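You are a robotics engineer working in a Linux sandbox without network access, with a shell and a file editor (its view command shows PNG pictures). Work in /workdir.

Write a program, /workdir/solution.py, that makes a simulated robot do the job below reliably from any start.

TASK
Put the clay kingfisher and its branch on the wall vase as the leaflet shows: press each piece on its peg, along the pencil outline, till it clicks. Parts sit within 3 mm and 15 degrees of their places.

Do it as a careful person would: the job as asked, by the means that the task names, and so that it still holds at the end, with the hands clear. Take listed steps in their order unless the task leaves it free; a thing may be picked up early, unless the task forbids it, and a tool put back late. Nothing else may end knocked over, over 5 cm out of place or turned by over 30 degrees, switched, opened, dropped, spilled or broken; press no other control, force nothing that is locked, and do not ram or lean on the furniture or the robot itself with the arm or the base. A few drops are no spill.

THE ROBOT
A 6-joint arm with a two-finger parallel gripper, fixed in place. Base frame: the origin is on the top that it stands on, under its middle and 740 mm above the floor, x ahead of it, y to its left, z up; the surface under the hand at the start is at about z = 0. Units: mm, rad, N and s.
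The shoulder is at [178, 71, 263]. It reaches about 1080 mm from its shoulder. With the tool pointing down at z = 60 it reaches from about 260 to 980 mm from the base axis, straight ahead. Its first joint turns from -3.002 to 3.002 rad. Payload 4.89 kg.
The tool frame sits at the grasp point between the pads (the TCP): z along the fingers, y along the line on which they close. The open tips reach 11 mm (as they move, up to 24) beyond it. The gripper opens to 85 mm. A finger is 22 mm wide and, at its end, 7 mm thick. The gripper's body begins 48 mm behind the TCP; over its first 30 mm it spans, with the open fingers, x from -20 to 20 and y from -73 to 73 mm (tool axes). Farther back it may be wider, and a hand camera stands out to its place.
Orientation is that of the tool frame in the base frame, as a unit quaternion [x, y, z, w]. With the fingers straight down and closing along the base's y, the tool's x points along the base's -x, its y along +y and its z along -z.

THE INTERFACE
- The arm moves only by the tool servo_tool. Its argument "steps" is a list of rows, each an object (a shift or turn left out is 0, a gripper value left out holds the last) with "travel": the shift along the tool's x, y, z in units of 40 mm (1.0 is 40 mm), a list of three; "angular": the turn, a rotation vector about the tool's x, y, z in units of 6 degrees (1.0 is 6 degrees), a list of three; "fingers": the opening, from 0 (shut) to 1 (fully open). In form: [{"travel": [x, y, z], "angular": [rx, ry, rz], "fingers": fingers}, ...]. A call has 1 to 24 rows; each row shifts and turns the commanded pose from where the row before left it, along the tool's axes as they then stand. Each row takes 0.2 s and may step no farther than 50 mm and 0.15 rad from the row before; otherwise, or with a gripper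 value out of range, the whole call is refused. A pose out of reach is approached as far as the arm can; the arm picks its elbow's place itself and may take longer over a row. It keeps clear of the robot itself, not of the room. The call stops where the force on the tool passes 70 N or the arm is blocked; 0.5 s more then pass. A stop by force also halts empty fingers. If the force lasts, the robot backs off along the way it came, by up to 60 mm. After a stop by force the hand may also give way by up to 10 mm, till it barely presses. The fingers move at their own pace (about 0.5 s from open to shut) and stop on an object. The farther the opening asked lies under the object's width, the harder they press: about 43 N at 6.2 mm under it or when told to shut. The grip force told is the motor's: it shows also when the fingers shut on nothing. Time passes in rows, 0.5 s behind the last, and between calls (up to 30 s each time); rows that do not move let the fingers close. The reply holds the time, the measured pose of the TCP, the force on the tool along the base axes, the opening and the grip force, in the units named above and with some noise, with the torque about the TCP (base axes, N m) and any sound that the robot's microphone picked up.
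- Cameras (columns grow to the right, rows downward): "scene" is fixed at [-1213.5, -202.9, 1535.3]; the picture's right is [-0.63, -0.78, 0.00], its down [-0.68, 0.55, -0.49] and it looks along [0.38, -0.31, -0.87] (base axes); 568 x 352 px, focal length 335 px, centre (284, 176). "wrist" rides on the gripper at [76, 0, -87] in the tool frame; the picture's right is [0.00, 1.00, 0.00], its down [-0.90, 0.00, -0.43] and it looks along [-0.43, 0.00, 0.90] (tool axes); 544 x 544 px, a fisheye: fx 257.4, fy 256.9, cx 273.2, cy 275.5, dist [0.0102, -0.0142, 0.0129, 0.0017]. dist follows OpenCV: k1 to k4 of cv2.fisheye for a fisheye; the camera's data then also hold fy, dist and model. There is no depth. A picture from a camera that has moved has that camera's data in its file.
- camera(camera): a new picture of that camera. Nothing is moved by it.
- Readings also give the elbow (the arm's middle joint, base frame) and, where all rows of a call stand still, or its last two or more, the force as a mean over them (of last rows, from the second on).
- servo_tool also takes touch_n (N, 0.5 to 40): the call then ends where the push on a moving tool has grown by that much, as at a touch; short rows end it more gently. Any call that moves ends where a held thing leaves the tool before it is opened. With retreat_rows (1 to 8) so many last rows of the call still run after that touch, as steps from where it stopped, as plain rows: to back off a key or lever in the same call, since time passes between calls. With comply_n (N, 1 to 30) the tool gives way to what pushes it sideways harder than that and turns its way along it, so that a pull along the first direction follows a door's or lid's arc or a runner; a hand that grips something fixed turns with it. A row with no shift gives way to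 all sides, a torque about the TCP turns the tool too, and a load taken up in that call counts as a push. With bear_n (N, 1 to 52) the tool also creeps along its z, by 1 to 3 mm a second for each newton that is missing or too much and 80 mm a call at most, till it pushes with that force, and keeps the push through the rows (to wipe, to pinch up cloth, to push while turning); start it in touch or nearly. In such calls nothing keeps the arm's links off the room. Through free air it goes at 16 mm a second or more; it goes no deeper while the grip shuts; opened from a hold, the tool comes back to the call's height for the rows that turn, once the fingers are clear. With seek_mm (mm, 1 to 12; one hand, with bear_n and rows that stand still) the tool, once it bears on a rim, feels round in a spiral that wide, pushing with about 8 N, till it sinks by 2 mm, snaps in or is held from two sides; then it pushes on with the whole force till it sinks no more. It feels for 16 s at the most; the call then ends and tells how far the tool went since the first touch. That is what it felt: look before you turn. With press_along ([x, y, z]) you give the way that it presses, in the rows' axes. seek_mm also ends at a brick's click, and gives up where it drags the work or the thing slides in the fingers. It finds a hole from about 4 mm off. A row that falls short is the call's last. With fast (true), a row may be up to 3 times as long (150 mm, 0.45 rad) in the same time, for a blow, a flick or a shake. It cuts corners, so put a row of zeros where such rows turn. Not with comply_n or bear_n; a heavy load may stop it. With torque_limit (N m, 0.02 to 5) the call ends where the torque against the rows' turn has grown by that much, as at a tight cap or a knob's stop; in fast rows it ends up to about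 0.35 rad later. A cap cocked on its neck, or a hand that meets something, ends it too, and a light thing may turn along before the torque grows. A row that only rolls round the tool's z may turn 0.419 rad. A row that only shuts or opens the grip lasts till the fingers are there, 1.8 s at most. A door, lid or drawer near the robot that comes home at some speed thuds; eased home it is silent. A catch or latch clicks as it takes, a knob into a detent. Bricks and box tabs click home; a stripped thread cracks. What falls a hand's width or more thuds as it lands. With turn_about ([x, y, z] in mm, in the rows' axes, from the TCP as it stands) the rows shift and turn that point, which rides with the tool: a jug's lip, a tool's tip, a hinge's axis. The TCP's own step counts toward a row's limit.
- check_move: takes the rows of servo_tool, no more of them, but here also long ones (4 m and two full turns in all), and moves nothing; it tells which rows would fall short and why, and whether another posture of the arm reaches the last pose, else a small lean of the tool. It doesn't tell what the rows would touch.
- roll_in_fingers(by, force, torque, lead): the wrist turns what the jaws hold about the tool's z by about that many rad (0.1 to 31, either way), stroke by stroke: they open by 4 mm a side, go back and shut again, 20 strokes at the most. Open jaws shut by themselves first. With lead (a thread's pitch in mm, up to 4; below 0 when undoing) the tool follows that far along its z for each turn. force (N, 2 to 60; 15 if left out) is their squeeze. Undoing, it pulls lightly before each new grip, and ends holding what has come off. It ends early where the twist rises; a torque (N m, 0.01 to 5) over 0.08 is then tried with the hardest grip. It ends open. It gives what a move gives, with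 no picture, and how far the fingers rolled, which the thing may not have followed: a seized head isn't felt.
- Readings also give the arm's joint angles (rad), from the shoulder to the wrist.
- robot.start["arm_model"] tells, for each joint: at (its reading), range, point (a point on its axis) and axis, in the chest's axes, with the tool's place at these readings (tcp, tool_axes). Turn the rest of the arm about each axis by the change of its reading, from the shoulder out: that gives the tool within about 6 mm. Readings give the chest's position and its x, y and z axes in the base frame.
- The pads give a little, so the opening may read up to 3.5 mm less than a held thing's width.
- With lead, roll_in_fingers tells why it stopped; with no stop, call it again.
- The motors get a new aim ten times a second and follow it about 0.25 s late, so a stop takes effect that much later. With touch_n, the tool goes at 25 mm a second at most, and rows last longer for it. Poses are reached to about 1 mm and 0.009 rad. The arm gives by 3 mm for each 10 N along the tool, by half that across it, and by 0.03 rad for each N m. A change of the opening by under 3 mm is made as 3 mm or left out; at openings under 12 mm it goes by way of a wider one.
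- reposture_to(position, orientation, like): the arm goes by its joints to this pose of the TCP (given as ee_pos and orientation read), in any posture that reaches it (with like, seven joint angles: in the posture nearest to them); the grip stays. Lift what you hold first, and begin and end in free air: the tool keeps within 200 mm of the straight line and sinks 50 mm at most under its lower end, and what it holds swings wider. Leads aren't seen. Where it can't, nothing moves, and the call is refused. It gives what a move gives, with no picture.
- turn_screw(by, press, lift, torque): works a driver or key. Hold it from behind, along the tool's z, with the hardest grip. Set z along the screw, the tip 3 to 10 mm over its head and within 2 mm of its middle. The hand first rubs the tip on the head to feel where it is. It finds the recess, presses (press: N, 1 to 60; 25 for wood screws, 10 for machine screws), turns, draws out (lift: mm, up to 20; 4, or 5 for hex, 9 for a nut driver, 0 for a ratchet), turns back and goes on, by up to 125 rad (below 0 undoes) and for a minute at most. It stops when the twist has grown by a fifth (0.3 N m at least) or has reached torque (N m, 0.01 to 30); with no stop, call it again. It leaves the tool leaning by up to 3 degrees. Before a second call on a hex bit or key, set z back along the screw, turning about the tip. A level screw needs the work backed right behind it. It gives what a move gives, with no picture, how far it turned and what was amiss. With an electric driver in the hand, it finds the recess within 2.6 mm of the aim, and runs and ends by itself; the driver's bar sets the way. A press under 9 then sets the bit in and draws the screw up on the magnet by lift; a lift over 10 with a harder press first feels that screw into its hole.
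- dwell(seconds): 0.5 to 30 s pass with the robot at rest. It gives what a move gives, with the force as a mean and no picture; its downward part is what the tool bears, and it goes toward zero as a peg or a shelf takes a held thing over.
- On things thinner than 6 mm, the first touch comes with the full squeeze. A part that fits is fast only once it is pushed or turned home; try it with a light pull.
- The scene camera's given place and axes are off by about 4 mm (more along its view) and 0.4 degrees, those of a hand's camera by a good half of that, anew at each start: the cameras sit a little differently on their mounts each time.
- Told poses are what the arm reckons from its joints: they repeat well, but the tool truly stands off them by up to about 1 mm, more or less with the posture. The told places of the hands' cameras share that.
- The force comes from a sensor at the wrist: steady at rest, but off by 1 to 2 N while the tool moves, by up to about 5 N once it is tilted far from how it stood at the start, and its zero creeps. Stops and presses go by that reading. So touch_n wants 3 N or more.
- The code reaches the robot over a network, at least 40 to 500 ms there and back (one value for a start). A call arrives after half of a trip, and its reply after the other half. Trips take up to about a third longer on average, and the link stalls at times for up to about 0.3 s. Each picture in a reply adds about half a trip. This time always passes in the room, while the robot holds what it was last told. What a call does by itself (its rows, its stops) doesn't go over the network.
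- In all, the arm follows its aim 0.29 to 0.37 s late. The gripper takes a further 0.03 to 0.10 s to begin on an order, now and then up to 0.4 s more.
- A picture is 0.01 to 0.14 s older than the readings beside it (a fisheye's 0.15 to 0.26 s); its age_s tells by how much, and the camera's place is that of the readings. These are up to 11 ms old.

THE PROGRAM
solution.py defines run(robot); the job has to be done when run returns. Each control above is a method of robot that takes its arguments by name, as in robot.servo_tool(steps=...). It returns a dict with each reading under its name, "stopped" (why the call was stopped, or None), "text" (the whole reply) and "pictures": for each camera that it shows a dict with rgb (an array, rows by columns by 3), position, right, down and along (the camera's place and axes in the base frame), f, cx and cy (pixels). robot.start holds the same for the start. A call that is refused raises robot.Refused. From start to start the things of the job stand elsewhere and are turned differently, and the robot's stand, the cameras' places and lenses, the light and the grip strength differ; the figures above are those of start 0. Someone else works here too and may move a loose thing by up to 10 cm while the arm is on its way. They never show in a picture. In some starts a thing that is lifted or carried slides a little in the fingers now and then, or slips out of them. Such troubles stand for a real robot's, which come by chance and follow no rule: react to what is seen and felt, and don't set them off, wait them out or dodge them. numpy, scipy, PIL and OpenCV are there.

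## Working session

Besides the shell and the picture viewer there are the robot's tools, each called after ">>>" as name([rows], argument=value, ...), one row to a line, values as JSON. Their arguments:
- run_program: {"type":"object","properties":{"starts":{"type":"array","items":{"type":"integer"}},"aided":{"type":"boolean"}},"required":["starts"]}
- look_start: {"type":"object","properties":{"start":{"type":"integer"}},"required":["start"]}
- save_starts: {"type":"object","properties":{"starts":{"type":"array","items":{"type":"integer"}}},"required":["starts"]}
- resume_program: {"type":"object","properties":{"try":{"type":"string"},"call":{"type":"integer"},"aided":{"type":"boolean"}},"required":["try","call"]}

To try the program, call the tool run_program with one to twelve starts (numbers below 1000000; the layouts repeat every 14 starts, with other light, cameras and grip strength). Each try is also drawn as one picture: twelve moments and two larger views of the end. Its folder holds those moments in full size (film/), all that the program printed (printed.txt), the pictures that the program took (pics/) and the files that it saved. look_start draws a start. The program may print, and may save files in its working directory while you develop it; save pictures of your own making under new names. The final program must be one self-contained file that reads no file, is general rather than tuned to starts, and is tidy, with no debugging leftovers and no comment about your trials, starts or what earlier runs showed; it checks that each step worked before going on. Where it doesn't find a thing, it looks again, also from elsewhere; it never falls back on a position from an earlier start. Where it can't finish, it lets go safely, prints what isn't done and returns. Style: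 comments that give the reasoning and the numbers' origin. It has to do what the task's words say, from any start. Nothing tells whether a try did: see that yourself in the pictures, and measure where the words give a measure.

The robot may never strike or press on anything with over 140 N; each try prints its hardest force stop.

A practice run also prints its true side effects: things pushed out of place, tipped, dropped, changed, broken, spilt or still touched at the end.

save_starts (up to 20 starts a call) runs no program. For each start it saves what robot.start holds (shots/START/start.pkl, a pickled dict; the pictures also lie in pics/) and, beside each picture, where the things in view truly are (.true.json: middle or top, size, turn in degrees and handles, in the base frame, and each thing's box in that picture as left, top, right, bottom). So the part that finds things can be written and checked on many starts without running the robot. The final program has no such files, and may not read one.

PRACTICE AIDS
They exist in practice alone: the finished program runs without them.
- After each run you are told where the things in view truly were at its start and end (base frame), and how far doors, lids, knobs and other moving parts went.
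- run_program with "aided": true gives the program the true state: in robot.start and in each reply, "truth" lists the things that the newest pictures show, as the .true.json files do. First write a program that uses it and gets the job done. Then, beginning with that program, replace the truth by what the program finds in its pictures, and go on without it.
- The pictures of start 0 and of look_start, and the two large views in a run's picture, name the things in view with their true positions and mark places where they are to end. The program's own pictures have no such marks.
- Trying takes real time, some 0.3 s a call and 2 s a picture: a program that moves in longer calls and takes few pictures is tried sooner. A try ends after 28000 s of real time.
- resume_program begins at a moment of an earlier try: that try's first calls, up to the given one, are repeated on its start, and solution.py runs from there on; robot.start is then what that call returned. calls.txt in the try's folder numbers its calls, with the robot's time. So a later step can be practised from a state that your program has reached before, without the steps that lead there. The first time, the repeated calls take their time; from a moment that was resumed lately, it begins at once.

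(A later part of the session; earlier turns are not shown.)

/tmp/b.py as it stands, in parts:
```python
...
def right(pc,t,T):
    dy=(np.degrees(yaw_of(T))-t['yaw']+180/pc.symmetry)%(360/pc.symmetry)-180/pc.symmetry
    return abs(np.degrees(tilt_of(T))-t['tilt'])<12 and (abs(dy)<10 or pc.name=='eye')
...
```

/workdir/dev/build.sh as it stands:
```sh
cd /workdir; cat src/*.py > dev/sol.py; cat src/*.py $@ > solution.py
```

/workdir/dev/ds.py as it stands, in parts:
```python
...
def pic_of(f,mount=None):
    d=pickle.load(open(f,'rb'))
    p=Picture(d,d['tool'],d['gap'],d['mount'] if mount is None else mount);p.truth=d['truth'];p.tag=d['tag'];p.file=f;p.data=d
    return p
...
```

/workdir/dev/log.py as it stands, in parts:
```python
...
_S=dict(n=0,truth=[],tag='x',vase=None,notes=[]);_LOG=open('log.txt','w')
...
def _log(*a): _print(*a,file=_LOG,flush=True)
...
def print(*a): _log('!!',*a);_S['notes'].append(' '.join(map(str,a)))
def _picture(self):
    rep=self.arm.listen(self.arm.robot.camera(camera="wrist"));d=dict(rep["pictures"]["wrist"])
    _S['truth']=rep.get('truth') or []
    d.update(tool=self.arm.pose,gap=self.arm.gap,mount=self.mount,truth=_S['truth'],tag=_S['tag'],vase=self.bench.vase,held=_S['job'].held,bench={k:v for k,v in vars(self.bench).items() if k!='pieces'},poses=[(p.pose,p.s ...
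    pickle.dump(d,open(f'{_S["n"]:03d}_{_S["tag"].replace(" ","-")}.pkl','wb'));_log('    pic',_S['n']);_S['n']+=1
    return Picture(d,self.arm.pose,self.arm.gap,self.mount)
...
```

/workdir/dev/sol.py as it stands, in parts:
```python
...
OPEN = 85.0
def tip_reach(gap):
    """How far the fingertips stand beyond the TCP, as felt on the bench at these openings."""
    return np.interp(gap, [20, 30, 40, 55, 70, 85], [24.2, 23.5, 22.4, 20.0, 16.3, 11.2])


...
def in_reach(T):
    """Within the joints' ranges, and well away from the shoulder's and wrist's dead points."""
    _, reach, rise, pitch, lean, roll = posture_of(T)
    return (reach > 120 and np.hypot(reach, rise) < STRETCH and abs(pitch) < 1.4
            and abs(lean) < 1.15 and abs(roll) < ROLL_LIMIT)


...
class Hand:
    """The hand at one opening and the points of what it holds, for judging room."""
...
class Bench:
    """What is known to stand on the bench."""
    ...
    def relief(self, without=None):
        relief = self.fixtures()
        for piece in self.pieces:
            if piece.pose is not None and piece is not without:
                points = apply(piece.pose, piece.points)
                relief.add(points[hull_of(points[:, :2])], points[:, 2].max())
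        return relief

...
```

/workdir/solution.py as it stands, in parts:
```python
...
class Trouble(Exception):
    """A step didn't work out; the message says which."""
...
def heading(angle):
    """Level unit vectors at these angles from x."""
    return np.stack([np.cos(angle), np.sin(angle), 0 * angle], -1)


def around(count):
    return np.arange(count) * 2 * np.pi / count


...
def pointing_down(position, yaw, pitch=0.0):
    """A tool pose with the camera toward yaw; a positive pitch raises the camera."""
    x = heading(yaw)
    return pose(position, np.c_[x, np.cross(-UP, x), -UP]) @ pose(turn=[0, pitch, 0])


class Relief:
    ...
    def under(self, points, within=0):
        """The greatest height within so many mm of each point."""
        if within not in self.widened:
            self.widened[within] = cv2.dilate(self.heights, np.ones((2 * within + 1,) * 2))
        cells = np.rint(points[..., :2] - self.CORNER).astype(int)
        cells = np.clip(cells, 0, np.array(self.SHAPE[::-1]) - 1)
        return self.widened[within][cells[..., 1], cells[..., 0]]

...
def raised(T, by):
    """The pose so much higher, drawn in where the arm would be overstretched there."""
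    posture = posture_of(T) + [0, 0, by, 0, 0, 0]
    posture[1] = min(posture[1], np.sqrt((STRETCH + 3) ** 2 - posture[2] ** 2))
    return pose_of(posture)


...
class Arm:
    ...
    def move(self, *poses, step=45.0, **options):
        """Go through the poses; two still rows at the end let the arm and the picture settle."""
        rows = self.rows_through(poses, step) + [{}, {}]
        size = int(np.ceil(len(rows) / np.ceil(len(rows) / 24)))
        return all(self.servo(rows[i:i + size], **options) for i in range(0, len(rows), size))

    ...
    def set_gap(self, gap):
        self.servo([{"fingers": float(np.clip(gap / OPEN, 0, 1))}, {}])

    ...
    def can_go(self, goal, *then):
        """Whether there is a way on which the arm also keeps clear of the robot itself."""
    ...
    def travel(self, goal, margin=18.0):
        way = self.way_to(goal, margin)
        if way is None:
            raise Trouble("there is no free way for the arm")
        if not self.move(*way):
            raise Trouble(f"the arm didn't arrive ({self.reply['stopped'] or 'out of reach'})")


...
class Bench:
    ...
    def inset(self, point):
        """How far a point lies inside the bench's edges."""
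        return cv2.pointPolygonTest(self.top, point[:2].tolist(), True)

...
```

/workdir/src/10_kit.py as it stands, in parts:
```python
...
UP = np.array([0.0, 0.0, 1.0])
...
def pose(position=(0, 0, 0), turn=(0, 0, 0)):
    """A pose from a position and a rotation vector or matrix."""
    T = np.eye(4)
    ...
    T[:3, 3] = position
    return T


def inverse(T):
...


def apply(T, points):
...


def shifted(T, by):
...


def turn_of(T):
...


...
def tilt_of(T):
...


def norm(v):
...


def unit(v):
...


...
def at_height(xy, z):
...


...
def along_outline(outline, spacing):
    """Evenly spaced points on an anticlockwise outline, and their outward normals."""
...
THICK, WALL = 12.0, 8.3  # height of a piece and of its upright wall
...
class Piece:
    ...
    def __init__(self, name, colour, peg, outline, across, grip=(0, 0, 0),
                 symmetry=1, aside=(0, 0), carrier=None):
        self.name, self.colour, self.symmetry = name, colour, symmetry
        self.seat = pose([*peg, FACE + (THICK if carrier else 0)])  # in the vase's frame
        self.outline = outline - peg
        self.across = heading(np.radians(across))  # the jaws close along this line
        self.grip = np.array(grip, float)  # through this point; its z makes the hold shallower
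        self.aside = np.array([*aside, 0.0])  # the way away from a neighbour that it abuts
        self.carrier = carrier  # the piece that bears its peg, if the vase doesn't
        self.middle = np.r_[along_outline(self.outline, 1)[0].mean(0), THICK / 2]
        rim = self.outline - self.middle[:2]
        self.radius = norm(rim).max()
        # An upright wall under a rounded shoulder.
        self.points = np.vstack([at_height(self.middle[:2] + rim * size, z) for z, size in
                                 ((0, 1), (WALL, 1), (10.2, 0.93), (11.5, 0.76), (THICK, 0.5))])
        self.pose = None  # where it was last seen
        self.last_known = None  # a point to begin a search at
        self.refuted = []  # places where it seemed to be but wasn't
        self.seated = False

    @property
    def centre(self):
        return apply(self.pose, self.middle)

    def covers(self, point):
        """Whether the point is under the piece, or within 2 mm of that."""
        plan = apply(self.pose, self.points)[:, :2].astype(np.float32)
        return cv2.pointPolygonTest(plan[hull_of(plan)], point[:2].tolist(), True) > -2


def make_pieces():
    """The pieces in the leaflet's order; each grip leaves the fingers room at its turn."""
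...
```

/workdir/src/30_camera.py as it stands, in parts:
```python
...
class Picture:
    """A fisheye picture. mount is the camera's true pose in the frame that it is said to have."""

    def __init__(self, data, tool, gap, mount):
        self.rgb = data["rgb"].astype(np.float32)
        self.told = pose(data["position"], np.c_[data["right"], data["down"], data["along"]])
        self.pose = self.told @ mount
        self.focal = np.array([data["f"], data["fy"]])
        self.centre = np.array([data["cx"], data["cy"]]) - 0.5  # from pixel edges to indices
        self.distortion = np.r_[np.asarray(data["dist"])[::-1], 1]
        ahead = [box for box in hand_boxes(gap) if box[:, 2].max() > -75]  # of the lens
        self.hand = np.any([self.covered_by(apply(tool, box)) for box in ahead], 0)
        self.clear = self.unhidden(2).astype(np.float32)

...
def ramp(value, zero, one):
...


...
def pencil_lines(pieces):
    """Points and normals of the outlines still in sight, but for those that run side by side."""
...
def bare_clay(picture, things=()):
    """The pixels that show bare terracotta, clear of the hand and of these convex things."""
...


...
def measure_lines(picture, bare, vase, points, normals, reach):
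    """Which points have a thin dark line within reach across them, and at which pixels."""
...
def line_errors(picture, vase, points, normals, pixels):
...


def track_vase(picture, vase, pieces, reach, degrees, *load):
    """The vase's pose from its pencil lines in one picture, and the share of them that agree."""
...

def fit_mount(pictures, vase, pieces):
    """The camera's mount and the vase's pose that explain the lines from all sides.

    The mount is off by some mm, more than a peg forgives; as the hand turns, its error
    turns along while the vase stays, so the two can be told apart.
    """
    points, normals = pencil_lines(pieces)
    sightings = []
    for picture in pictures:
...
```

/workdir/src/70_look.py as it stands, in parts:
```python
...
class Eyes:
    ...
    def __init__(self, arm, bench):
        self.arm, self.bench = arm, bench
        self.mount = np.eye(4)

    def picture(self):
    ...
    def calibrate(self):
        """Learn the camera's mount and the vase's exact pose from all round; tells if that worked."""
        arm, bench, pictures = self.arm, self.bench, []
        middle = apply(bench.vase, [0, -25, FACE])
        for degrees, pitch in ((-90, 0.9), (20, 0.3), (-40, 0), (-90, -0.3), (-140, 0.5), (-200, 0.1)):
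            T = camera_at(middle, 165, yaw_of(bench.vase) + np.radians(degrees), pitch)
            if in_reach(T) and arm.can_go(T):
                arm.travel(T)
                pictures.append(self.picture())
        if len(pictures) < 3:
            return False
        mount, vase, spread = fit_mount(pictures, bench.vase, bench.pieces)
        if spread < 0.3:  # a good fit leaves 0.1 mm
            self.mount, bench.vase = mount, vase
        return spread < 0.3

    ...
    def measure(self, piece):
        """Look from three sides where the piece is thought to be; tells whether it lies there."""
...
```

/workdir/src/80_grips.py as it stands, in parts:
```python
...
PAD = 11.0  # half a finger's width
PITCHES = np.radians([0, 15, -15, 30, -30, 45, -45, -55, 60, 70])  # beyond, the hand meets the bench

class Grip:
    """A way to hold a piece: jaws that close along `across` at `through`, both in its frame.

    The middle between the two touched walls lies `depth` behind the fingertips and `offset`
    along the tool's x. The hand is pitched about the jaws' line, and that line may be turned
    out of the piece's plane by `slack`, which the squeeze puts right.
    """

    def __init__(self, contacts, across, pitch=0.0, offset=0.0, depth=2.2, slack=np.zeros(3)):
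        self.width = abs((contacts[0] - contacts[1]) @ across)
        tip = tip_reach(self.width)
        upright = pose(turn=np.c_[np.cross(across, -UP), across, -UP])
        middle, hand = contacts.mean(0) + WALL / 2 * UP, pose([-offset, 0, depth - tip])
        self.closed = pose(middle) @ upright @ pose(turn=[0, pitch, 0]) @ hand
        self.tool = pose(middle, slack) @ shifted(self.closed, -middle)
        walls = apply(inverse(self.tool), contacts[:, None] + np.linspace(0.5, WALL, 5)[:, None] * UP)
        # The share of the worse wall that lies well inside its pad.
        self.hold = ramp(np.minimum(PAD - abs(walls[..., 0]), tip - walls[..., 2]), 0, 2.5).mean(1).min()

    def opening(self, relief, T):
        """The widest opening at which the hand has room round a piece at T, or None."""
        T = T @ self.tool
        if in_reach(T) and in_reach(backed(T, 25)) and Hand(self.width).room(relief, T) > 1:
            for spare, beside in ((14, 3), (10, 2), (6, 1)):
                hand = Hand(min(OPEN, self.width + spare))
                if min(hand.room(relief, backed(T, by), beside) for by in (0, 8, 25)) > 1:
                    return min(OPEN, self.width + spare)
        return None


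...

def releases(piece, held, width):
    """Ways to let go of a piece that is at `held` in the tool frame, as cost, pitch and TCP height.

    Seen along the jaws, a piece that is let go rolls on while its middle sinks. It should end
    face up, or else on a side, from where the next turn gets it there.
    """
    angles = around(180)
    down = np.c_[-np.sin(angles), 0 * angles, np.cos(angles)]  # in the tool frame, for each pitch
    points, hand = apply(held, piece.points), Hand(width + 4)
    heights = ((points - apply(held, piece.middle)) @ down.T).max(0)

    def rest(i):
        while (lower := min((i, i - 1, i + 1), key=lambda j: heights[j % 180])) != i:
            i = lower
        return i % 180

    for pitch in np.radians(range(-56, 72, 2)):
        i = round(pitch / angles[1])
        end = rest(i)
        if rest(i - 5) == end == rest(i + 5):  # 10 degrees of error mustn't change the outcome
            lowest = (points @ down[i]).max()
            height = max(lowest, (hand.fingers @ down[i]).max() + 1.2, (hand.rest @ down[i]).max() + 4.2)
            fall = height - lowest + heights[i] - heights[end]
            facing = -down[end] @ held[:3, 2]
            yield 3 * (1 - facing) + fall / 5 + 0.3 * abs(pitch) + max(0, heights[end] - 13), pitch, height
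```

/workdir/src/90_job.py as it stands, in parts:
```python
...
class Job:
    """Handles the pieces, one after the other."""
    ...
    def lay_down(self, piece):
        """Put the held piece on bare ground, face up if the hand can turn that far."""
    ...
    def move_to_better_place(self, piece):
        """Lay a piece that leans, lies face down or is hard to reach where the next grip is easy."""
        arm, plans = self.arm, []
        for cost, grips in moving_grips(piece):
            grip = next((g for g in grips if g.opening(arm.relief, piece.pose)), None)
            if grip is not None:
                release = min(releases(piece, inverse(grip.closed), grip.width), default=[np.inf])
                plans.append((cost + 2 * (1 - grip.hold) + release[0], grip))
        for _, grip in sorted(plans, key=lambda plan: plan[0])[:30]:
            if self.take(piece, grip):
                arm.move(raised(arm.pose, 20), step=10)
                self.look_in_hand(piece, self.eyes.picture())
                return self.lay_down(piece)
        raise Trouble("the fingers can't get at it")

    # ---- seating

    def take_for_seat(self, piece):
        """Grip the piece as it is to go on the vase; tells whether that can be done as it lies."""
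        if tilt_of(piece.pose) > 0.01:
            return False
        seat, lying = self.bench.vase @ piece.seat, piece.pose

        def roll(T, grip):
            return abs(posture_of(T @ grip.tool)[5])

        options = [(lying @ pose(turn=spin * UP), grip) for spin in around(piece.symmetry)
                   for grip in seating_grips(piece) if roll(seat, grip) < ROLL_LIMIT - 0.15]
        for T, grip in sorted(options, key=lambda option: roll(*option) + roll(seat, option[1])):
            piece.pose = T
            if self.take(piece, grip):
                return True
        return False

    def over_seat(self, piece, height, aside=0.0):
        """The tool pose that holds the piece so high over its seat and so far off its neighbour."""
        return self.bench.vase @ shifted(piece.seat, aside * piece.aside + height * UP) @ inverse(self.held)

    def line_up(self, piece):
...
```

```bash
cd /workdir
python3 - <<'E'
def sub(f,a,b):
    s=open(f).read(); assert s.count(a)==1,(f,a); open(f,'w').write(s.replace(a,b))
f='src/30_camera.py'
sub(f,'''    """A fisheye picture. mount is the camera's true pose in the frame that it is said to have."""''','''    """A fisheye picture; mount is the camera's pose in the tool frame."""''')
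sub(f,'''        self.told = pose(data["position"], np.c_[data["right"], data["down"], data["along"]])
        self.pose = self.told @ mount
''','''        self.tool, self.pose = tool, tool @ mount
''')
s=open(f).read();a=s.index("def fit_mount")
s=s[:a]+'''def fit_mount(pictures, mount, vase, pieces):
    """The camera's mount and the vase's pose that explain the lines from all sides, and the misfit.

    The told mount is off by some mm, more than a peg forgives; as the hand turns, its error
    turns along while the vase stays, so the two can be told apart. The arm's own error differs
    with its posture, so each picture may also shift by a few tenths.
    """
    points, normals = pencil_lines(pieces)
    bare = [bare_clay(picture) for picture in pictures]
    apparent = [track_vase(picture, vase, pieces, 14, 1)[0] for picture in pictures]

    def unpack(x):
        return mount @ pose(x[:3], x[3:6] / 500), vase @ pose(x[6:9], x[9] / 100 * UP)

    def errors(x):
        (mounted, placed), parts = unpack(x), [0.05 * x[:10], 0.4 * x[10:]]
        for picture, shift, (found, pixels) in zip(pictures, x[10:].reshape(-1, 3), sightings):
            picture.pose = shifted(picture.tool @ mounted, shift)
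            parts.append(line_errors(picture, placed, points[found], normals[found], pixels))
        return np.concatenate(parts)

    x = np.zeros(10 + 3 * len(pictures))
    for reach in (2.5, 1.5, 0.8):
        sightings = [measure_lines(*view, points, normals, reach) for view in zip(pictures, bare, apparent)]
        x = least_squares(errors, x, loss="soft_l1", f_scale=0.15, max_nfev=30).x
        misfit = np.median(abs(errors(x)))
        apparent = [unpack(x)[1]] * len(pictures)
    return *unpack(x), misfit


'''
open(f,'w').write(s)
f='src/70_look.py'
sub(f,"        self.mount = np.eye(4)\n",'''        told = arm.robot.start["pictures"]["wrist"]
        self.mount = inverse(arm.pose) @ pose(told["position"], np.c_[told["right"], told["down"], told["along"]])
''')
sub(f,'''        for degrees, pitch in ((-90, 0.9), (20, 0.3), (-40, 0), (-90, -0.3), (-140, 0.5), (-200, 0.1)):''','''        for degrees, pitch in ((-90, 0.3), (-90, 0.9), (20, 0.3), (-40, 0), (-90, -0.3), (-140, 0.5),
                               (-200, 0.1), (-270, 0)):''')
sub(f,'''        mount, vase, spread = fit_mount(pictures, bench.vase, bench.pieces)
        if spread < 0.3:  # a good fit leaves 0.1 mm
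            self.mount, bench.vase = mount, vase
        return spread < 0.3''','''        mount, vase, misfit = fit_mount(pictures, self.mount, bench.vase, bench.pieces)
        if misfit < 0.25:  # a good fit leaves 0.1 mm
            self.mount, bench.vase = mount, vase
        return misfit < 0.25''')
f='src/10_kit.py'
sub(f,'''        rim = self.outline - self.middle[:2]
        self.radius = norm(rim).max()
        # An upright wall under a rounded shoulder.
        self.points = np.vstack([at_height(self.middle[:2] + rim * size, z) for z, size in
                                 ((0, 1), (WALL, 1), (10.2, 0.93), (11.5, 0.76), (THICK, 0.5))])
''','''        self.radius = norm(self.outline - self.middle[:2]).max()
        # An upright wall under a rounded shoulder: its corners, and points all over its skin.
        profile = [(0, 1), (WALL, 1), (10.2, 0.93), (11.5, 0.76), (THICK, 0.5)]
        self.points = self.rings(self.outline, profile)
        self.skin = self.rings(along_outline(self.outline, 1)[0], profile + [(2, 1), (4, 1), (6, 1)])
''')
sub(f,'''    @property
    def centre''','''    def rings(self, outline, profile):
        return np.vstack([at_height(size * outline + (1 - size) * self.middle[:2], z) for z, size in profile])

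    @property
    def centre''')
f='src/80_grips.py'
s=open(f).read();a=s.index("class Grip");b=s.index("def releases")
s=s[:a].rstrip()+'''
OPENINGS = ((14, 3), (10, 2), (6, 1))  # mm wider than the piece, and mm kept free round the fingers


def backed(T, by):
    return T @ pose(-by * UP)


class Grip:
    """A way to hold a piece: jaws that close along `across`, their tips' middle at `tips`.

    Both are in the piece's frame. The hand is pitched about the jaws' line, and as it comes
    that line may be turned out of the piece's plane by `slack`, which the squeeze puts right.
    `tool` and `closed` are the tool's poses in the piece's frame before and after that.
    """

    def __init__(self, piece, across, tips, pitch=0.0, slack=(0, 0, 0)):
        closed = pose(tips, np.c_[np.cross(across, -UP), across, -UP]) @ pose(turn=[0, pitch, 0])
        coming = pose(tips, slack) @ shifted(closed, -tips)
        x, _, z = apply(inverse(coming), piece.skin).T
        inside = np.minimum(PAD - abs(x), -z)  # how far within the pads' rims
        between = inside >= min(0, inside.max())
        y, inside = (piece.skin[between] - tips) @ across, inside[between]
        self.width = np.ptp(y)
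        # A pad that touches with its rim alone is on a slope, and squeezes the piece out.
        self.hold = ramp(min(inside[abs(y - side) < 0.35].max() for side in (y.min(), y.max())), 0, 6)
        tcp = pose([0, y.min() + self.width / 2, -tip_reach(self.width)])
        self.tool, self.closed = coming @ tcp, closed @ tcp

    def room(self, relief, T, spare, beside):
        """How far the hand could sink as it comes to a piece at T and closes."""
        T, hand = T @ self.tool, Hand(min(OPEN, self.width + spare))
        return min(Hand(self.width).room(relief, T),
                   *(hand.room(relief, backed(T, by), beside) for by in (0, 10, 25)))

    def opening(self, relief, T):
        """The widest opening at which the hand can get round a piece at T, or None."""
        if self.width < OPEN - 5 and all(in_reach(backed(T @ self.tool, by)) for by in (0, 25)):
            for spare, beside in OPENINGS:
                if self.room(relief, T, spare, beside) > 1:
                    return min(OPEN, self.width + spare)
        return None


def seating_grips(piece):
    """The upright grip that leaves the fingers room on the vase, with the camera to either side."""
    return [Grip(piece, side * piece.across, piece.grip + 2 * UP) for side in (1, -1)]


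def deepest_grips(piece, relief, across, pitch):
    """Grips at several places along the piece, each as deep as the ground lets it be, with costs."""
    up, along = piece.pose[2, :3], np.cross(across, -UP)
    lean = np.cross(up, across) * (up @ across)  # about the turn that would level the jaws' line
    pitch += np.arctan2(-up @ along, up @ UP)  # now counted from the piece's own upright
    slacks = (0, 0.5, 1) if norm(lean) > 0.08 else (0,)
    offsets = [offset for offset in (0, 5, -5, 11, -11, 18, -18) if abs(offset) < piece.radius]
    for offset, slack in product(offsets, slacks):
        tips, slack = piece.middle + offset * along - 5 * up, slack * unit(lean) * min(norm(lean), 0.35)
        deep = Grip(piece, across, tips, pitch, slack)
        if in_reach(piece.pose @ deep.tool):
            for spare, beside in OPENINGS[1:]:
                rise = max(0, 1.3 - deep.room(relief, piece.pose, spare, beside))
                grip = Grip(piece, across, tips + rise * up, pitch, slack)
                if grip.hold > 0.35:
                    yield 3 * (1 - grip.hold) + abs(offset) / 30 + 2 * norm(slack) - spare / 10, grip


def moving_grips(piece, relief):
    """The best grip for each line of the jaws and each pitch, with its cost."""
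    lines = {round(360 * (spin / piece.symmetry + quarter / 4)) % 360
             for spin in range(piece.symmetry) for quarter in range(4)}
    for degrees, pitch in product(lines, PITCHES):
        across = apply(pose(turn=np.radians(degrees) * UP), piece.across)
        lean = abs(piece.pose[2, :3] @ across)
        if lean < 0.7:
            endwise = piece.symmetry == 1 and degrees % 180 > 0
            for cost, grip in sorted(deepest_grips(piece, relief, across, pitch), key=lambda pair: pair[0]):
                if grip.opening(relief, piece.pose):
                    yield cost + 0.5 * abs(pitch) + 2 * lean + endwise * grip.width / 60, grip
                    break


'''+s[b:]
open(f,'w').write(s)
f='src/90_job.py'
sub(f,'''        for cost, grips in moving_grips(piece):
            grip = next((g for g in grips if g.opening(arm.relief, piece.pose)), None)
            if grip is not None:
                release = min(releases(piece, inverse(grip.closed), grip.width), default=[np.inf])
                plans.append((cost + 2 * (1 - grip.hold) + release[0], grip))
''','''        for cost, grip in moving_grips(piece, arm.relief):
            release = min(releases(piece, inverse(grip.closed), grip.width), default=[np.inf])
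            plans.append((cost + release[0], grip))
''')
f='dev/ds.py'
sub(f,"    p=Picture(d,d['tool'],d['gap'],d['mount'] if mount is None else mount);","""    m=d['mount'] if mount is None else mount
    if norm(m[:3,3])<30: m=inverse(d['tool'])@pose(d['position'],np.c_[d['right'],d['down'],d['along']])@m
    p=Picture(d,d['tool'],d['gap'],m);""")
open(f,'a').write('''def state(R,n):
    p=pic_of(glob.glob('/workdir/runs/'+R+'/%03d_*.pkl'%n)[0]);b=Bench(make_pieces());vars(b).update(p.data['bench'])
    for q,(T,s) in zip(b.pieces,p.data['poses']): q.pose,q.seated=T,s
    return b,{q.name:q for q in b.pieces},p
''')
sub('dev/log.py',"_log('    pic',_S['n'])","_log('    pic',_S['n'],'ee_pos' in rep and (np.array(rep['ee_pos'])-self.arm.pose[:3,3]).round(1))")
E
cat > /tmp/a.py <<'E'
from ds import *
import time
for R,name,k in (('013_start4','body',4),('013_start4','twig',4),('013_start11','tail',5),('013_start11','beak',4),('013_start4','wing',2)):
    fs=sorted(glob.glob(f'/workdir/runs/{R}/*_{name}-measure.pkl'))
    if not fs: continue
    b,K,p=state(R,int(os.path.basename(fs[k-1])[:3]));q=K[name];rel=b.relief(without=q)
    t=time.time();G=[(c+min(releases(q,inverse(g.closed),g.width),default=[99])[0],c,g) for c,g in moving_grips(q,rel)];G.sort(key=lambda a:a[0])
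    print(R,name,'tilt',round(np.degrees(tilt_of(q.pose))),'lean',round(q.pose[2,:3]@q.across,2),len(G),round(time.time()-t,1))
    for c,c0,g in G[:3]: T=q.pose@g.tool;print('   %.1f %.1f hold %.2f w %.1f'%(c,c0,g.hold,g.width),round(g.opening(rel,q.pose)-g.width),'pitch,lean',np.degrees(np.arcsin(T[2,:2])).round(),'slack',np.degrees(norm(turn_of(inverse(g.tool)@g.closed))).round())
for q in make_pieces(): print(q.name,[(round(g.width,1),round(g.hold,2)) for g in seating_grips(q)][0],end='; ')
E
dev/py /tmp/a.py
```

```text
013_start4 body tilt 13 lean 0.21 18 1.1
   -0.6 -0.6 hold 1.00 w 49.9 14 pitch,lean [ 0. 12.] slack 0.0
   -0.6 -0.6 hold 1.00 w 49.9 14 pitch,lean [ -0. -12.] slack 0.0
   -0.1 -0.2 hold 0.91 w 49.9 14 pitch,lean [ 15. -12.] slack 0.0
013_start4 twig tilt 20 lean -0.23 14 1.1
   -0.2 -0.3 hold 1.00 w 11.9 10 pitch,lean [-29.  13.] slack 0.0
   -0.2 -0.3 hold 1.00 w 11.9 10 pitch,lean [ 29. -13.] slack 0.0
   0.1 -0.2 hold 1.00 w 11.7 10 pitch,lean [-44.  13.] slack 0.0
013_start11 tail tilt 31 lean 0.52 1 1.1
   2.1 1.5 hold 0.61 w 46.6 6 pitch,lean [-30.  -3.] slack 0.0
013_start11 beak tilt 0 lean -0.0 15 0.4
   0.0 0.0 hold 1.00 w 61.3 14 pitch,lean [ 0. -0.] slack 0.0
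   0.0 0.0 hold 1.00 w 61.3 14 pitch,lean [-0.  0.] slack 0.0
   0.1 0.1 hold 0.85 w 14.9 14 pitch,lean [ 0. -0.] slack 0.0
body (49.9, 1.0); head (47.0, 1.0); tail (20.7, 0.51); beak (13.5, 0.59); eye (11.9, 1.0); wing (26.9, 1.0); twig (12.0, 1.0); branch (12.3, 1.0); yellow leaf (16.9, 1.0); green leaf (17.7, 1.0); left flower (23.7, 1.0); lower flower (23.7, 1.0); upper flower (23.6, 0.55); fish (18.8, 1.0); 
```

```bash
cd /workdir
python3 - <<'E'
def sub(f,a,b):
    s=open(f).read(); assert s.count(a)==1,(f,a); open(f,'w').write(s.replace(a,b))
sub('src/80_grips.py',"endwise * grip.width / 60","endwise * grip.width / 30")
f='src/90_job.py'
sub(f,'''                return self.lay_down(piece)
        raise Trouble("the fingers can't get at it")
''','''                return self.lay_down(piece)
        self.drag_clear(piece)

    def drag_clear(self, piece):
        """Slide a piece that the jaws can't get round toward open ground, under the shut fingertips."""
        arm, hand, skin = self.arm, Hand(0), apply(piece.pose, piece.skin)
        beyond = [(35 * way, np.vstack([skin[::9] + by * way for by in (5, 15, 35, 60)]))
                  for way in heading(around(16))]
        shift, _ = min(beyond, key=lambda pair: np.clip(
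            arm.relief.under(pair[1], 9) - skin[:, 2].min(), 0, THICK).sum()
            + 1e4 * (self.bench.inset(piece.centre + pair[0]) < 60))
        top = np.r_[piece.centre[:2], skin[norm((skin - piece.centre)[:, :2]) < 14, 2].max(initial=0)]
        top[2] = max(top[2], piece.centre[2] + THICK / 2)
        for pitch, yaw in product(PITCHES[:7], around(12)):
            T = backed(pointing_down(top + PAD * abs(np.sin(pitch)) * UP, yaw, pitch), tip_reach(0))
            above, end = shifted(T, 14 * UP), shifted(T, shift)
            if all(in_reach(at) and hand.room(arm.relief, at) > -1 for at in (T, end)) and arm.can_go(above, T, end):
                arm.set_gap(0)
                arm.travel(above)
                arm.move(shifted(T, -10 * UP), step=3, touch_n=3)
                arm.move(shifted(arm.pose, shift), step=2, bear_n=4, press_along=(-T[2, :3]).tolist())
                arm.move(raised(arm.pose, 30), step=10)
                piece.pose = shifted(piece.pose, shift)
                return
        raise Trouble("the fingers can't get at it")
''')
E
bash dev/build.sh dev/log.py; python3 -c "import ast;ast.parse(open('/workdir/solution.py').read())"
```

```text
(no output)
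```

>>> run_program(starts=[0,1,2,3,4,11], aided=true)

```text
start 0: the program ran to its end; ended at 1170 s after 645 calls; force stops 0; side effects: none; picture: runs/014_start0/film.png
truly, at the start (base frame, mm): terracotta wall vase middle [601.0, -425.0, 26.0], turned -45.0 degrees; clay kingfisher body middle [462.0, -267.0, 20.0], turned -8.0 degrees; clay kingfisher tail middle [415.0, -414.0, 12.0], turned 129.0 degrees; clay kingfisher head middle [492.0, -105.0, 20.0], turned 112.0 degrees; clay kingfisher beak middle [380.0, -223.0, 18.0], turned -75.0 degrees; clay kingfisher wing middle [294.0, -171.0, 18.0], turned 89.0 degrees; clay kingfisher eye middle [431.0, -202.0, 18.0], turned 9.0 degrees; long clay branch middle [627.0, -853.0, 6.0], turned 51.0 degrees; short clay twig middle [549.0, -739.0, 6.0], turned 165.0 degrees; green clay leaf middle [462.0, -632.0, 6.0], turned -11.0 degrees; yellow clay leaf middle [732.0, -497.0, 14.0], turned 176.0 degrees; clay fish middle [374.0, -478.0, 6.0], turned -111.0 degrees; pink clay flower middle [884.0, -500.0, 18.0], turned 57.0 degrees; pink clay flower middle [698.0, -567.0, 18.0], turned 65.0 degrees; pink clay flower middle [823.0, -456.0, 18.0], turned -144.0 degrees; bird ware board middle [400.0, -223.0, 6.0], turned -45.0 degrees
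truly, at the end (base frame, mm): terracotta wall vase middle [601.0, -425.0, 26.0], turned -45.0 degrees; clay kingfisher body middle [568.0, -421.0, 54.0], turned -45.0 degrees; clay kingfisher tail middle [517.0, -460.0, 52.0], turned -44.0 degrees; clay kingfisher head middle [613.0, -384.0, 54.0], turned -44.0 degrees; clay kingfisher beak middle [650.0, -425.0, 52.0], turned -45.0 degrees; clay kingfisher wing middle [565.0, -418.0, 63.0], turned -44.0 degrees; clay kingfisher eye middle [620.0, -389.0, 63.0], turned -105.0 degrees; long clay branch middle [603.0, -471.0, 52.0], turned -45.0 degrees; short clay twig middle [560.0, -485.0, 52.0], turned -44.0 degrees; green clay leaf middle [620.0, -443.0, 52.0], turned -45.0 degrees; yellow clay leaf middle [608.0, -500.0, 52.0], turned -44.0 degrees; clay fish middle [530.0, -507.0, 52.0], turned -45.0 degrees; pink clay flower middle [505.0, -430.0, 52.0], turned -46.0 degrees; pink clay flower middle [651.0, -459.0, 52.0], turned 170.0 degrees; pink clay flower middle [580.0, -524.0, 52.0], turned 98.0 degrees; foliage ware board middle [803.0, -626.0, 6.0], turned -45.0 degrees
NOT SEATED [] t 1170.0 cpu 52 pics 97 seeks None ["tail: the arm didn't arrive (stopped in row 17: the held thing left the tool; the commanded pose is now the measured one)", 'All pieces have clicked home.']

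start 1: the program ran to its end; ended at 1443 s after 734 calls; force stops 2, the hardest at 82 N; side effects: none; picture: runs/014_start1/film.png
truly, at the start (base frame, mm): terracotta wall vase middle [696.0, -244.0, 26.0], turned -42.0 degrees; clay kingfisher body middle [365.0, -177.0, 15.0], turned 115.0 degrees; clay kingfisher tail middle [506.0, -140.0, 18.0], turned -1.0 degrees; clay kingfisher head middle [494.0, 90.0, 20.0], turned 21.0 degrees; clay kingfisher beak middle [486.0, -46.0, 18.0], turned -75.0 degrees; clay kingfisher wing middle [632.0, 62.0, 16.0], turned -8.0 degrees; clay kingfisher eye middle [403.0, 17.0, 18.0], turned 140.0 degrees; long clay branch middle [817.0, -519.0, 18.0], turned -33.0 degrees; green clay leaf middle [847.0, -595.0, 18.0], turned 56.0 degrees; yellow clay leaf middle [705.0, -574.0, 6.0], turned 148.0 degrees; clay fish middle [591.0, -7.0, 18.0], turned 91.0 degrees; pink clay flower middle [516.0, -412.0, 6.0], turned -80.0 degrees; pink clay flower middle [738.0, -485.0, 18.0], turned 179.0 degrees; pink clay flower middle [881.0, -476.0, 18.0], turned -85.0 degrees; bird ware board middle [506.0, -46.0, 6.0], turned -45.0 degrees
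truly, at the end (base frame, mm): terracotta wall vase middle [695.0, -243.0, 26.0], turned -42.0 degrees; clay kingfisher body middle [662.0, -241.0, 54.0], turned -42.0 degrees; clay kingfisher tail middle [613.0, -282.0, 52.0], turned -42.0 degrees; clay kingfisher head middle [705.0, -202.0, 54.0], turned -42.0 degrees; clay kingfisher beak middle [744.0, -241.0, 52.0], turned -42.0 degrees; clay kingfisher wing middle [658.0, -238.0, 63.0], turned -42.0 degrees; clay kingfisher eye middle [712.0, -206.0, 63.0], turned -156.0 degrees; long clay branch middle [700.0, -289.0, 52.0], turned -42.0 degrees; short clay twig middle [657.0, -305.0, 52.0], turned -41.0 degrees; green clay leaf middle [715.0, -261.0, 52.0], turned -42.0 degrees; yellow clay leaf middle [706.0, -317.0, 52.0], turned -41.0 degrees; clay fish middle [628.0, -328.0, 52.0], turned -42.0 degrees; pink clay flower middle [599.0, -253.0, 52.0], turned -42.0 degrees; pink clay flower middle [747.0, -275.0, 52.0], turned -115.0 degrees; pink clay flower middle [679.0, -344.0, 52.0], turned -114.0 degrees; foliage ware board middle [893.0, -443.0, 6.0], turned -46.0 degrees
NOT SEATED [] t 1442.8 cpu 76 pics 117 seeks ['wing'] ["the arm didn't arrive (stopped in row 19: the force on the tool passed its limit at 82 N (the readings are from after the stop); the commanded pose is now the measured one)", "the arm didn't arrive (stopped in row 20: the force on the tool passed its limit at 72 N (the readings are from after the stop); the commanded pose is now the measured one)", 'head: it has slid in the fingers', 'All pieces have clicked home.']

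start 2: the program ran to its end; ended at 2414 s after 1636 calls; force stops 1, the hardest at 70 N; side effects: none; picture: runs/014_start2/film.png
truly, at the start (base frame, mm): terracotta wall vase middle [572.0, 126.0, 26.0], turned 1.0 degrees; clay kingfisher body middle [343.0, -27.0, 20.0], turned -136.0 degrees; clay kingfisher tail middle [230.0, -5.0, 18.0], turned 14.0 degrees; clay kingfisher head middle [502.0, -54.0, 8.0], turned 4.0 degrees; clay kingfisher beak middle [276.0, 111.0, 18.0], turned -30.0 degrees; clay kingfisher wing middle [311.0, 186.0, 18.0], turned -32.0 degrees; clay kingfisher eye middle [439.0, 233.0, 6.0], turned -165.0 degrees; long clay branch middle [770.0, -97.0, 6.0], turned 0.0 degrees; short clay twig middle [740.0, 24.0, 18.0], turned 165.0 degrees; yellow clay leaf middle [572.0, -91.0, 6.0], turned 139.0 degrees; clay fish middle [263.0, 282.0, 18.0], turned -67.0 degrees; pink clay flower middle [712.0, 155.0, 11.0], turned -3.0 degrees; pink clay flower middle [716.0, 76.0, 12.0], turned -125.0 degrees
truly, at the end (base frame, mm): terracotta wall vase middle [569.0, 126.0, 26.0], turned 1.0 degrees; clay kingfisher body middle [543.0, 105.0, 54.0], turned 1.0 degrees; clay kingfisher tail middle [536.0, 42.0, 52.0], turned 2.0 degrees; clay kingfisher head middle [548.0, 163.0, 54.0], turned 2.0 degrees; clay kingfisher beak middle [603.0, 161.0, 52.0], turned 1.0 degrees; clay kingfisher wing middle [539.0, 105.0, 63.0], turned 2.0 degrees; clay kingfisher eye middle [556.0, 165.0, 63.0], turned 132.0 degrees; long clay branch middle [604.0, 96.0, 52.0], turned 1.0 degrees; short clay twig middle [572.0, -115.0, 6.0], turned 155.0 degrees; green clay leaf middle [596.0, 127.0, 52.0], turned 0.0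 degrees; yellow clay leaf middle [628.0, 80.0, 52.0], turned 2.0 degrees; clay fish middle [579.0, 19.0, 52.0], turned 1.0 degrees; pink clay flower middle [506.0, 53.0, 52.0], turned -72.0 degrees; pink clay flower middle [627.0, 42.0, 52.0], turned 1.0 degrees; pink clay flower middle [628.0, 139.0, 52.0], turned 145.0 degrees; foliage ware board middle [860.0, 125.0, 6.0], turned 0.0 degrees
NOT SEATED ['twig'] t 2414.4 cpu 152 pics 264 seeks ['fish', 'beak'] ["beak: the jaws didn't close on it as they should", "beak: the jaws didn't close on it as they should", "beak: the jaws didn't close on it as they should", "beak: the jaws didn't close on it as they should", 'beak: it slipped out of the fingers', 'beak: it slipped out of the fingers', "beak: the jaws didn't close on it as they should", 'Not on the vase: twig']

start 3: the program ran to its end; ended at 1113 s after 636 calls; force stops 0; side effects: none; picture: runs/014_start3/film.png
truly, at the start (base frame, mm): terracotta wall vase middle [625.0, -166.0, 26.0], turned -43.0 degrees; clay kingfisher body middle [530.0, 114.0, 20.0], turned 85.0 degrees; clay kingfisher tail middle [311.0, -36.0, 18.0], turned 138.0 degrees; clay kingfisher head middle [331.0, 75.0, 20.0], turned 18.0 degrees; clay kingfisher beak middle [415.0, 25.0, 18.0], turned -75.0 degrees; clay kingfisher wing middle [400.0, 160.0, 18.0], turned -100.0 degrees; clay kingfisher eye middle [494.0, -358.0, 6.0], turned 162.0 degrees; long clay branch middle [686.0, -622.0, 6.0], turned 132.0 degrees; short clay twig middle [852.0, -472.0, 18.0], turned 33.0 degrees; green clay leaf middle [711.0, -432.0, 18.0], turned -82.0 degrees; clay fish middle [342.0, -127.0, 13.0], turned -132.0 degrees; pink clay flower middle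 [922.0, -379.0, 18.0], turned 138.0 degrees; pink clay flower middle [818.0, -188.0, 6.0], turned -52.0 degrees; pink clay flower middle [929.0, -309.0, 18.0], turned -112.0 degrees; bird ware board middle [435.0, 25.0, 6.0], turned -45.0 degrees; kingfisher leaflet middle [829.0, 18.0, 133.0], turned -45.0 degrees
truly, at the end (base frame, mm): terracotta wall vase middle [625.0, -165.0, 26.0], turned -43.0 degrees; clay kingfisher body middle [591.0, -163.0, 54.0], turned -43.0 degrees; clay kingfisher tail middle [543.0, -204.0, 52.0], turned -43.0 degrees; clay kingfisher head middle [635.0, -124.0, 54.0], turned -43.0 degrees; clay kingfisher beak middle [674.0, -163.0, 52.0], turned -42.0 degrees; clay kingfisher wing middle [588.0, -160.0, 63.0], turned -41.0 degrees; clay kingfisher eye middle [642.0, -129.0, 63.0], turned -104.0 degrees; long clay branch middle [629.0, -211.0, 52.0], turned -42.0 degrees; short clay twig middle [586.0, -227.0, 52.0], turned -43.0 degrees; green clay leaf middle [645.0, -183.0, 52.0], turned -43.0 degrees; yellow clay leaf middle [635.0, -240.0, 52.0], turned -42.0 degrees; clay fish middle [558.0, -250.0, 52.0], turned -43.0 degrees; pink clay flower middle [608.0, -266.0, 52.0], turned 173.0 degrees; pink clay flower middle [677.0, -197.0, 52.0], turned 29.0 degrees; pink clay flower middle [528.0, -173.0, 52.0], turned 101.0 degrees; bird ware board middle [435.0, 25.0, 6.0], turned -45.0 degrees
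NOT SEATED [] t 1112.5 cpu 53 pics 95 seeks ['green leaf', 'fish'] ['All pieces have clicked home.']

start 4: the program ran to its end; ended at 1242 s after 702 calls; force stops 0; side effects: none; picture: runs/014_start4/film.png
truly, at the start (base frame, mm): terracotta wall vase middle [483.0, -310.0, 26.0], turned -48.0 degrees; clay kingfisher body middle [227.0, -309.0, 15.0], turned 34.0 degrees; clay kingfisher tail middle [183.0, -160.0, 18.0], turned 98.0 degrees; clay kingfisher head middle [344.0, 21.0, 20.0], turned -97.0 degrees; clay kingfisher beak middle [274.0, -116.0, 18.0], turned -75.0 degrees; clay kingfisher wing middle [182.0, -69.0, 18.0], turned -55.0 degrees; clay kingfisher eye middle [303.0, -273.0, 18.0], turned -173.0 degrees; long clay branch middle [710.0, -489.0, 18.0], turned -122.0 degrees; short clay twig middle [639.0, -706.0, 13.0], turned 176.0 degrees; green clay leaf middle [495.0, -495.0, 6.0], turned -85.0 degrees; yellow clay leaf middle [766.0, -445.0, 18.0], turned 165.0 degrees; clay fish middle [450.0, -131.0, 18.0], turned -137.0 degrees; pink clay flower middle [725.0, -558.0, 18.0], turned -58.0 degrees; pink clay flower middle [436.0, -723.0, 6.0], turned 5.0 degrees
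truly, at the end (base frame, mm): terracotta wall vase middle [483.0, -309.0, 26.0], turned -48.0 degrees; clay kingfisher body middle [450.0, -304.0, 54.0], turned -48.0 degrees; clay kingfisher tail middle [397.0, -340.0, 52.0], turned -48.0 degrees; clay kingfisher head middle [496.0, -269.0, 54.0], turned -47.0 degrees; clay kingfisher beak middle [532.0, -312.0, 52.0], turned -48.0 degrees; clay kingfisher wing middle [447.0, -300.0, 63.0], turned -47.0 degrees; clay kingfisher eye middle [503.0, -274.0, 63.0], turned -72.0 degrees; long clay branch middle [483.0, -355.0, 52.0], turned -48.0 degrees; short clay twig middle [438.0, -367.0, 52.0], turned -48.0 degrees; green clay leaf middle [501.0, -328.0, 52.0], turned -48.0 degrees; yellow clay leaf middle [486.0, -384.0, 52.0], turned -48.0 degrees; clay fish middle [408.0, -387.0, 52.0], turned -48.0 degrees; pink clay flower middle [532.0, -346.0, 52.0], turned -49.0 degrees; pink clay flower middle [386.0, -309.0, 52.0], turned -49.0 degrees; pink clay flower middle [457.0, -408.0, 52.0], turned 23.0 degrees; foliage ware board middle [697.0, -520.0, 6.0], turned -45.0 degrees
NOT SEATED [] t 1241.5 cpu 59 pics 108 seeks None ["beak: the jaws didn't close on it as they should", 'All pieces have clicked home.']

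start 11: the program ran to its end; ended at 1430 s after 803 calls; force stops 1, the hardest at 70 N; side effects: none; picture: runs/014_start11/film.png
truly, at the start (base frame, mm): terracotta wall vase middle [625.0, 74.0, 26.0], turned 0.0 degrees; clay kingfisher body middle [403.0, -48.0, 20.0], turned -152.0 degrees; clay kingfisher tail middle [490.0, -19.0, 11.0], turned 173.0 degrees; clay kingfisher head middle [285.0, 171.0, 20.0], turned 0.0 degrees; clay kingfisher beak middle [326.0, 61.0, 18.0], turned -30.0 degrees; clay kingfisher wing middle [452.0, -229.0, 6.0], turned 138.0 degrees; clay kingfisher eye middle [528.0, -104.0, 6.0], turned -87.0 degrees; long clay branch middle [805.0, 81.0, 18.0], turned 164.0 degrees; short clay twig middle [772.0, -124.0, 14.0], turned -111.0 degrees; green clay leaf middle [913.0, 183.0, 18.0], turned -168.0 degrees; yellow clay leaf middle [998.0, -22.0, 18.0], turned 21.0 degrees; clay fish middle [183.0, 128.0, 6.0], turned 95.0 degrees; pink clay flower middle [977.0, 106.0, 18.0], turned -131.0 degrees; pink clay flower middle [872.0, 134.0, 18.0], turned 100.0 degrees; kingfisher leaflet middle [607.0, 346.0, 133.0], turned -1.0 degrees; bird ware board middle [340.0, 75.0, 6.0], turned 0.0 degrees
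truly, at the end (base frame, mm): terracotta wall vase middle [621.0, 75.0, 26.0], turned 0.0 degrees; clay kingfisher body middle [596.0, 54.0, 54.0], turned 0.0 degrees; clay kingfisher tail middle [587.0, -9.0, 52.0], turned -1.0 degrees; clay kingfisher head middle [601.0, 112.0, 54.0], turned 1.0 degrees; clay kingfisher beak middle [657.0, 109.0, 52.0], turned 0.0 degrees; clay kingfisher wing middle [591.0, 55.0, 63.0], turned 1.0 degrees; clay kingfisher eye middle [609.0, 114.0, 63.0], turned -162.0 degrees; long clay branch middle [656.0, 44.0, 52.0], turned 0.0 degrees; short clay twig middle [635.0, 3.0, 52.0], turned 0.0 degrees; green clay leaf middle [648.0, 76.0, 52.0], turned 0.0 degrees; yellow clay leaf middle [679.0, 27.0, 52.0], turned 0.0 degrees; clay fish middle [629.0, -33.0, 52.0], turned 0.0 degrees; pink clay flower middle [678.0, -10.0, 52.0], turned 0.0 degrees; pink clay flower middle [682.0, 87.0, 52.0], turned 71.0 degrees; pink clay flower middle [556.0, 4.0, 52.0], turned 143.0 degrees; foliage ware board middle [899.0, 57.0, 6.0], turned 3.0 degrees
NOT SEATED [] t 1429.5 cpu 63 pics 114 seeks None ['twig: it has slid in the fingers', "fish: the jaws didn't close on it as they should", 'All pieces have clicked home.']
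```

```bash
cd /workdir
for s in 1 2 11; do echo == $s; grep -B4 -A2 'passed its limit' runs/014_start$s/log.txt | grep -v '^!!' | cut -c1-150; done; grep -m3 'pic' runs/014_start1/log.txt; ls runs/014_start1/film
```

```text
== 1
      69.6 11  [ 705.2 -225.9   96.8] F [-1. -0.  0.] gap 85.2  
    pic 8 False
  vase [-0.5 -7.2  0. ] [0. 0. 0.] 0.13
      73.0 8  [ 705.7 -226.1  329.6] F [-1. -0.  0.] gap 85.2  
      77.6 20  [740.8 173.8 329.5] F [-6. -3. -0.] gap 84.4  stopped in row 19: the force on the tool passed its limit at 82 N (the
      posture [  0.04 583.53 306.53   0.02   0.04  -0.08] [0.044, 0.483, 0.0, 1.265, 1.768, 1.529, -0.082]
find_vase 
      79.3 3  [742.3 173.6 330.6] F [-1. -0.  0.] gap 76.4  
--
      146.3 11  [ 705.  -225.3   96.2] F [-0. -0. -0.] gap 76.4  
    pic 17 False
  vase [-0.9 -6.6  0. ] [ 0.  0. -0.] 0.19
      149.7 8  [ 705.3 -225.4  330. ] F [-0. -1. -0.] gap 76.4  
      154.4 20  [740.  179.4 328.9] F [-0. -0.  0.] gap 73.2  stopped in row 20: the force on the tool passed its limit at 72 N (the
      posture [  0.04 581.54 305.     0.02   0.07  -0.07] [0.042, 0.48, 0.0, 1.276, 1.778, 1.504, -0.073]
find_vase 
      156.0 3  [740.6 177.8 330.5] F [ 0. -0.  0.] gap 69.2  
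== 2
      466.6 6 {'touch_n': 8} [277.2 108.9  39.8] F [0. 0. 1.] gap 25.5  
      468.0 3  [277.1 110.4  39.7] F [1. 0. 0.] gap 25.5  
      469.4 2  [278.  110.8  41.3] F [2. 2. 6.] gap 10.3  
  took width 11.5 gap 10.3 hold 0.37 tilt 15 held [13.8  0.2 34.1] [  1. 165.   0.]
      470.3 4  [277.9 108.3  48.1] F [ 1. -4. 22.] gap 0.4  stopped in row 2: the force on the tool passed its limit at 70 N (the 
      posture [ -0.22 151.71  43.56  -0.25   0.08   0.32] [-0.218, 0.117, 0.0, 2.759, 2.628, 1.492, 0.319]
    pic 48 False
== 11
      432.6 3  [332.1  56.8  51.7] F [-0.  0.  0.] gap 25.8  
      434.1 3  [331.8  57.7  52.7] F [-1.  0.  0.] gap 25.8  
      436.2 6 {'touch_n': 8} [329.6  60.2  39. ] F [ 0. -0.  0.] gap 25.8  
      437.7 3  [328.5  58.8  39.9] F [-0. -0.  0.] gap 25.8  
      439.2 2  [329.5  58.   43.9] F [1. 1. 4.] gap 8.4  stopped in row 2: the force on the tool passed its limit at 70 N (the 
      posture [ -0.35 197.26  39.96  -0.26   0.06  -2.95] [-0.353, 0.206, 0.0, 2.649, 2.597, 1.515, -2.948]
  took width 11.5 gap 8.4 hold 0.37 tilt 15 held [-13.8  -0.2  36.7] [178.  -2. -23.]
    pic 0 False
    pic 1 False
    pic 2 False
00_0s.png
01_45s.png
02_100s.png
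03_154s.png
04_223s.png
05_324s.png
06_499s.png
07_691s.png
08_858s.png
09_1003s.png
10_1238s.png
11_1443s.png
```

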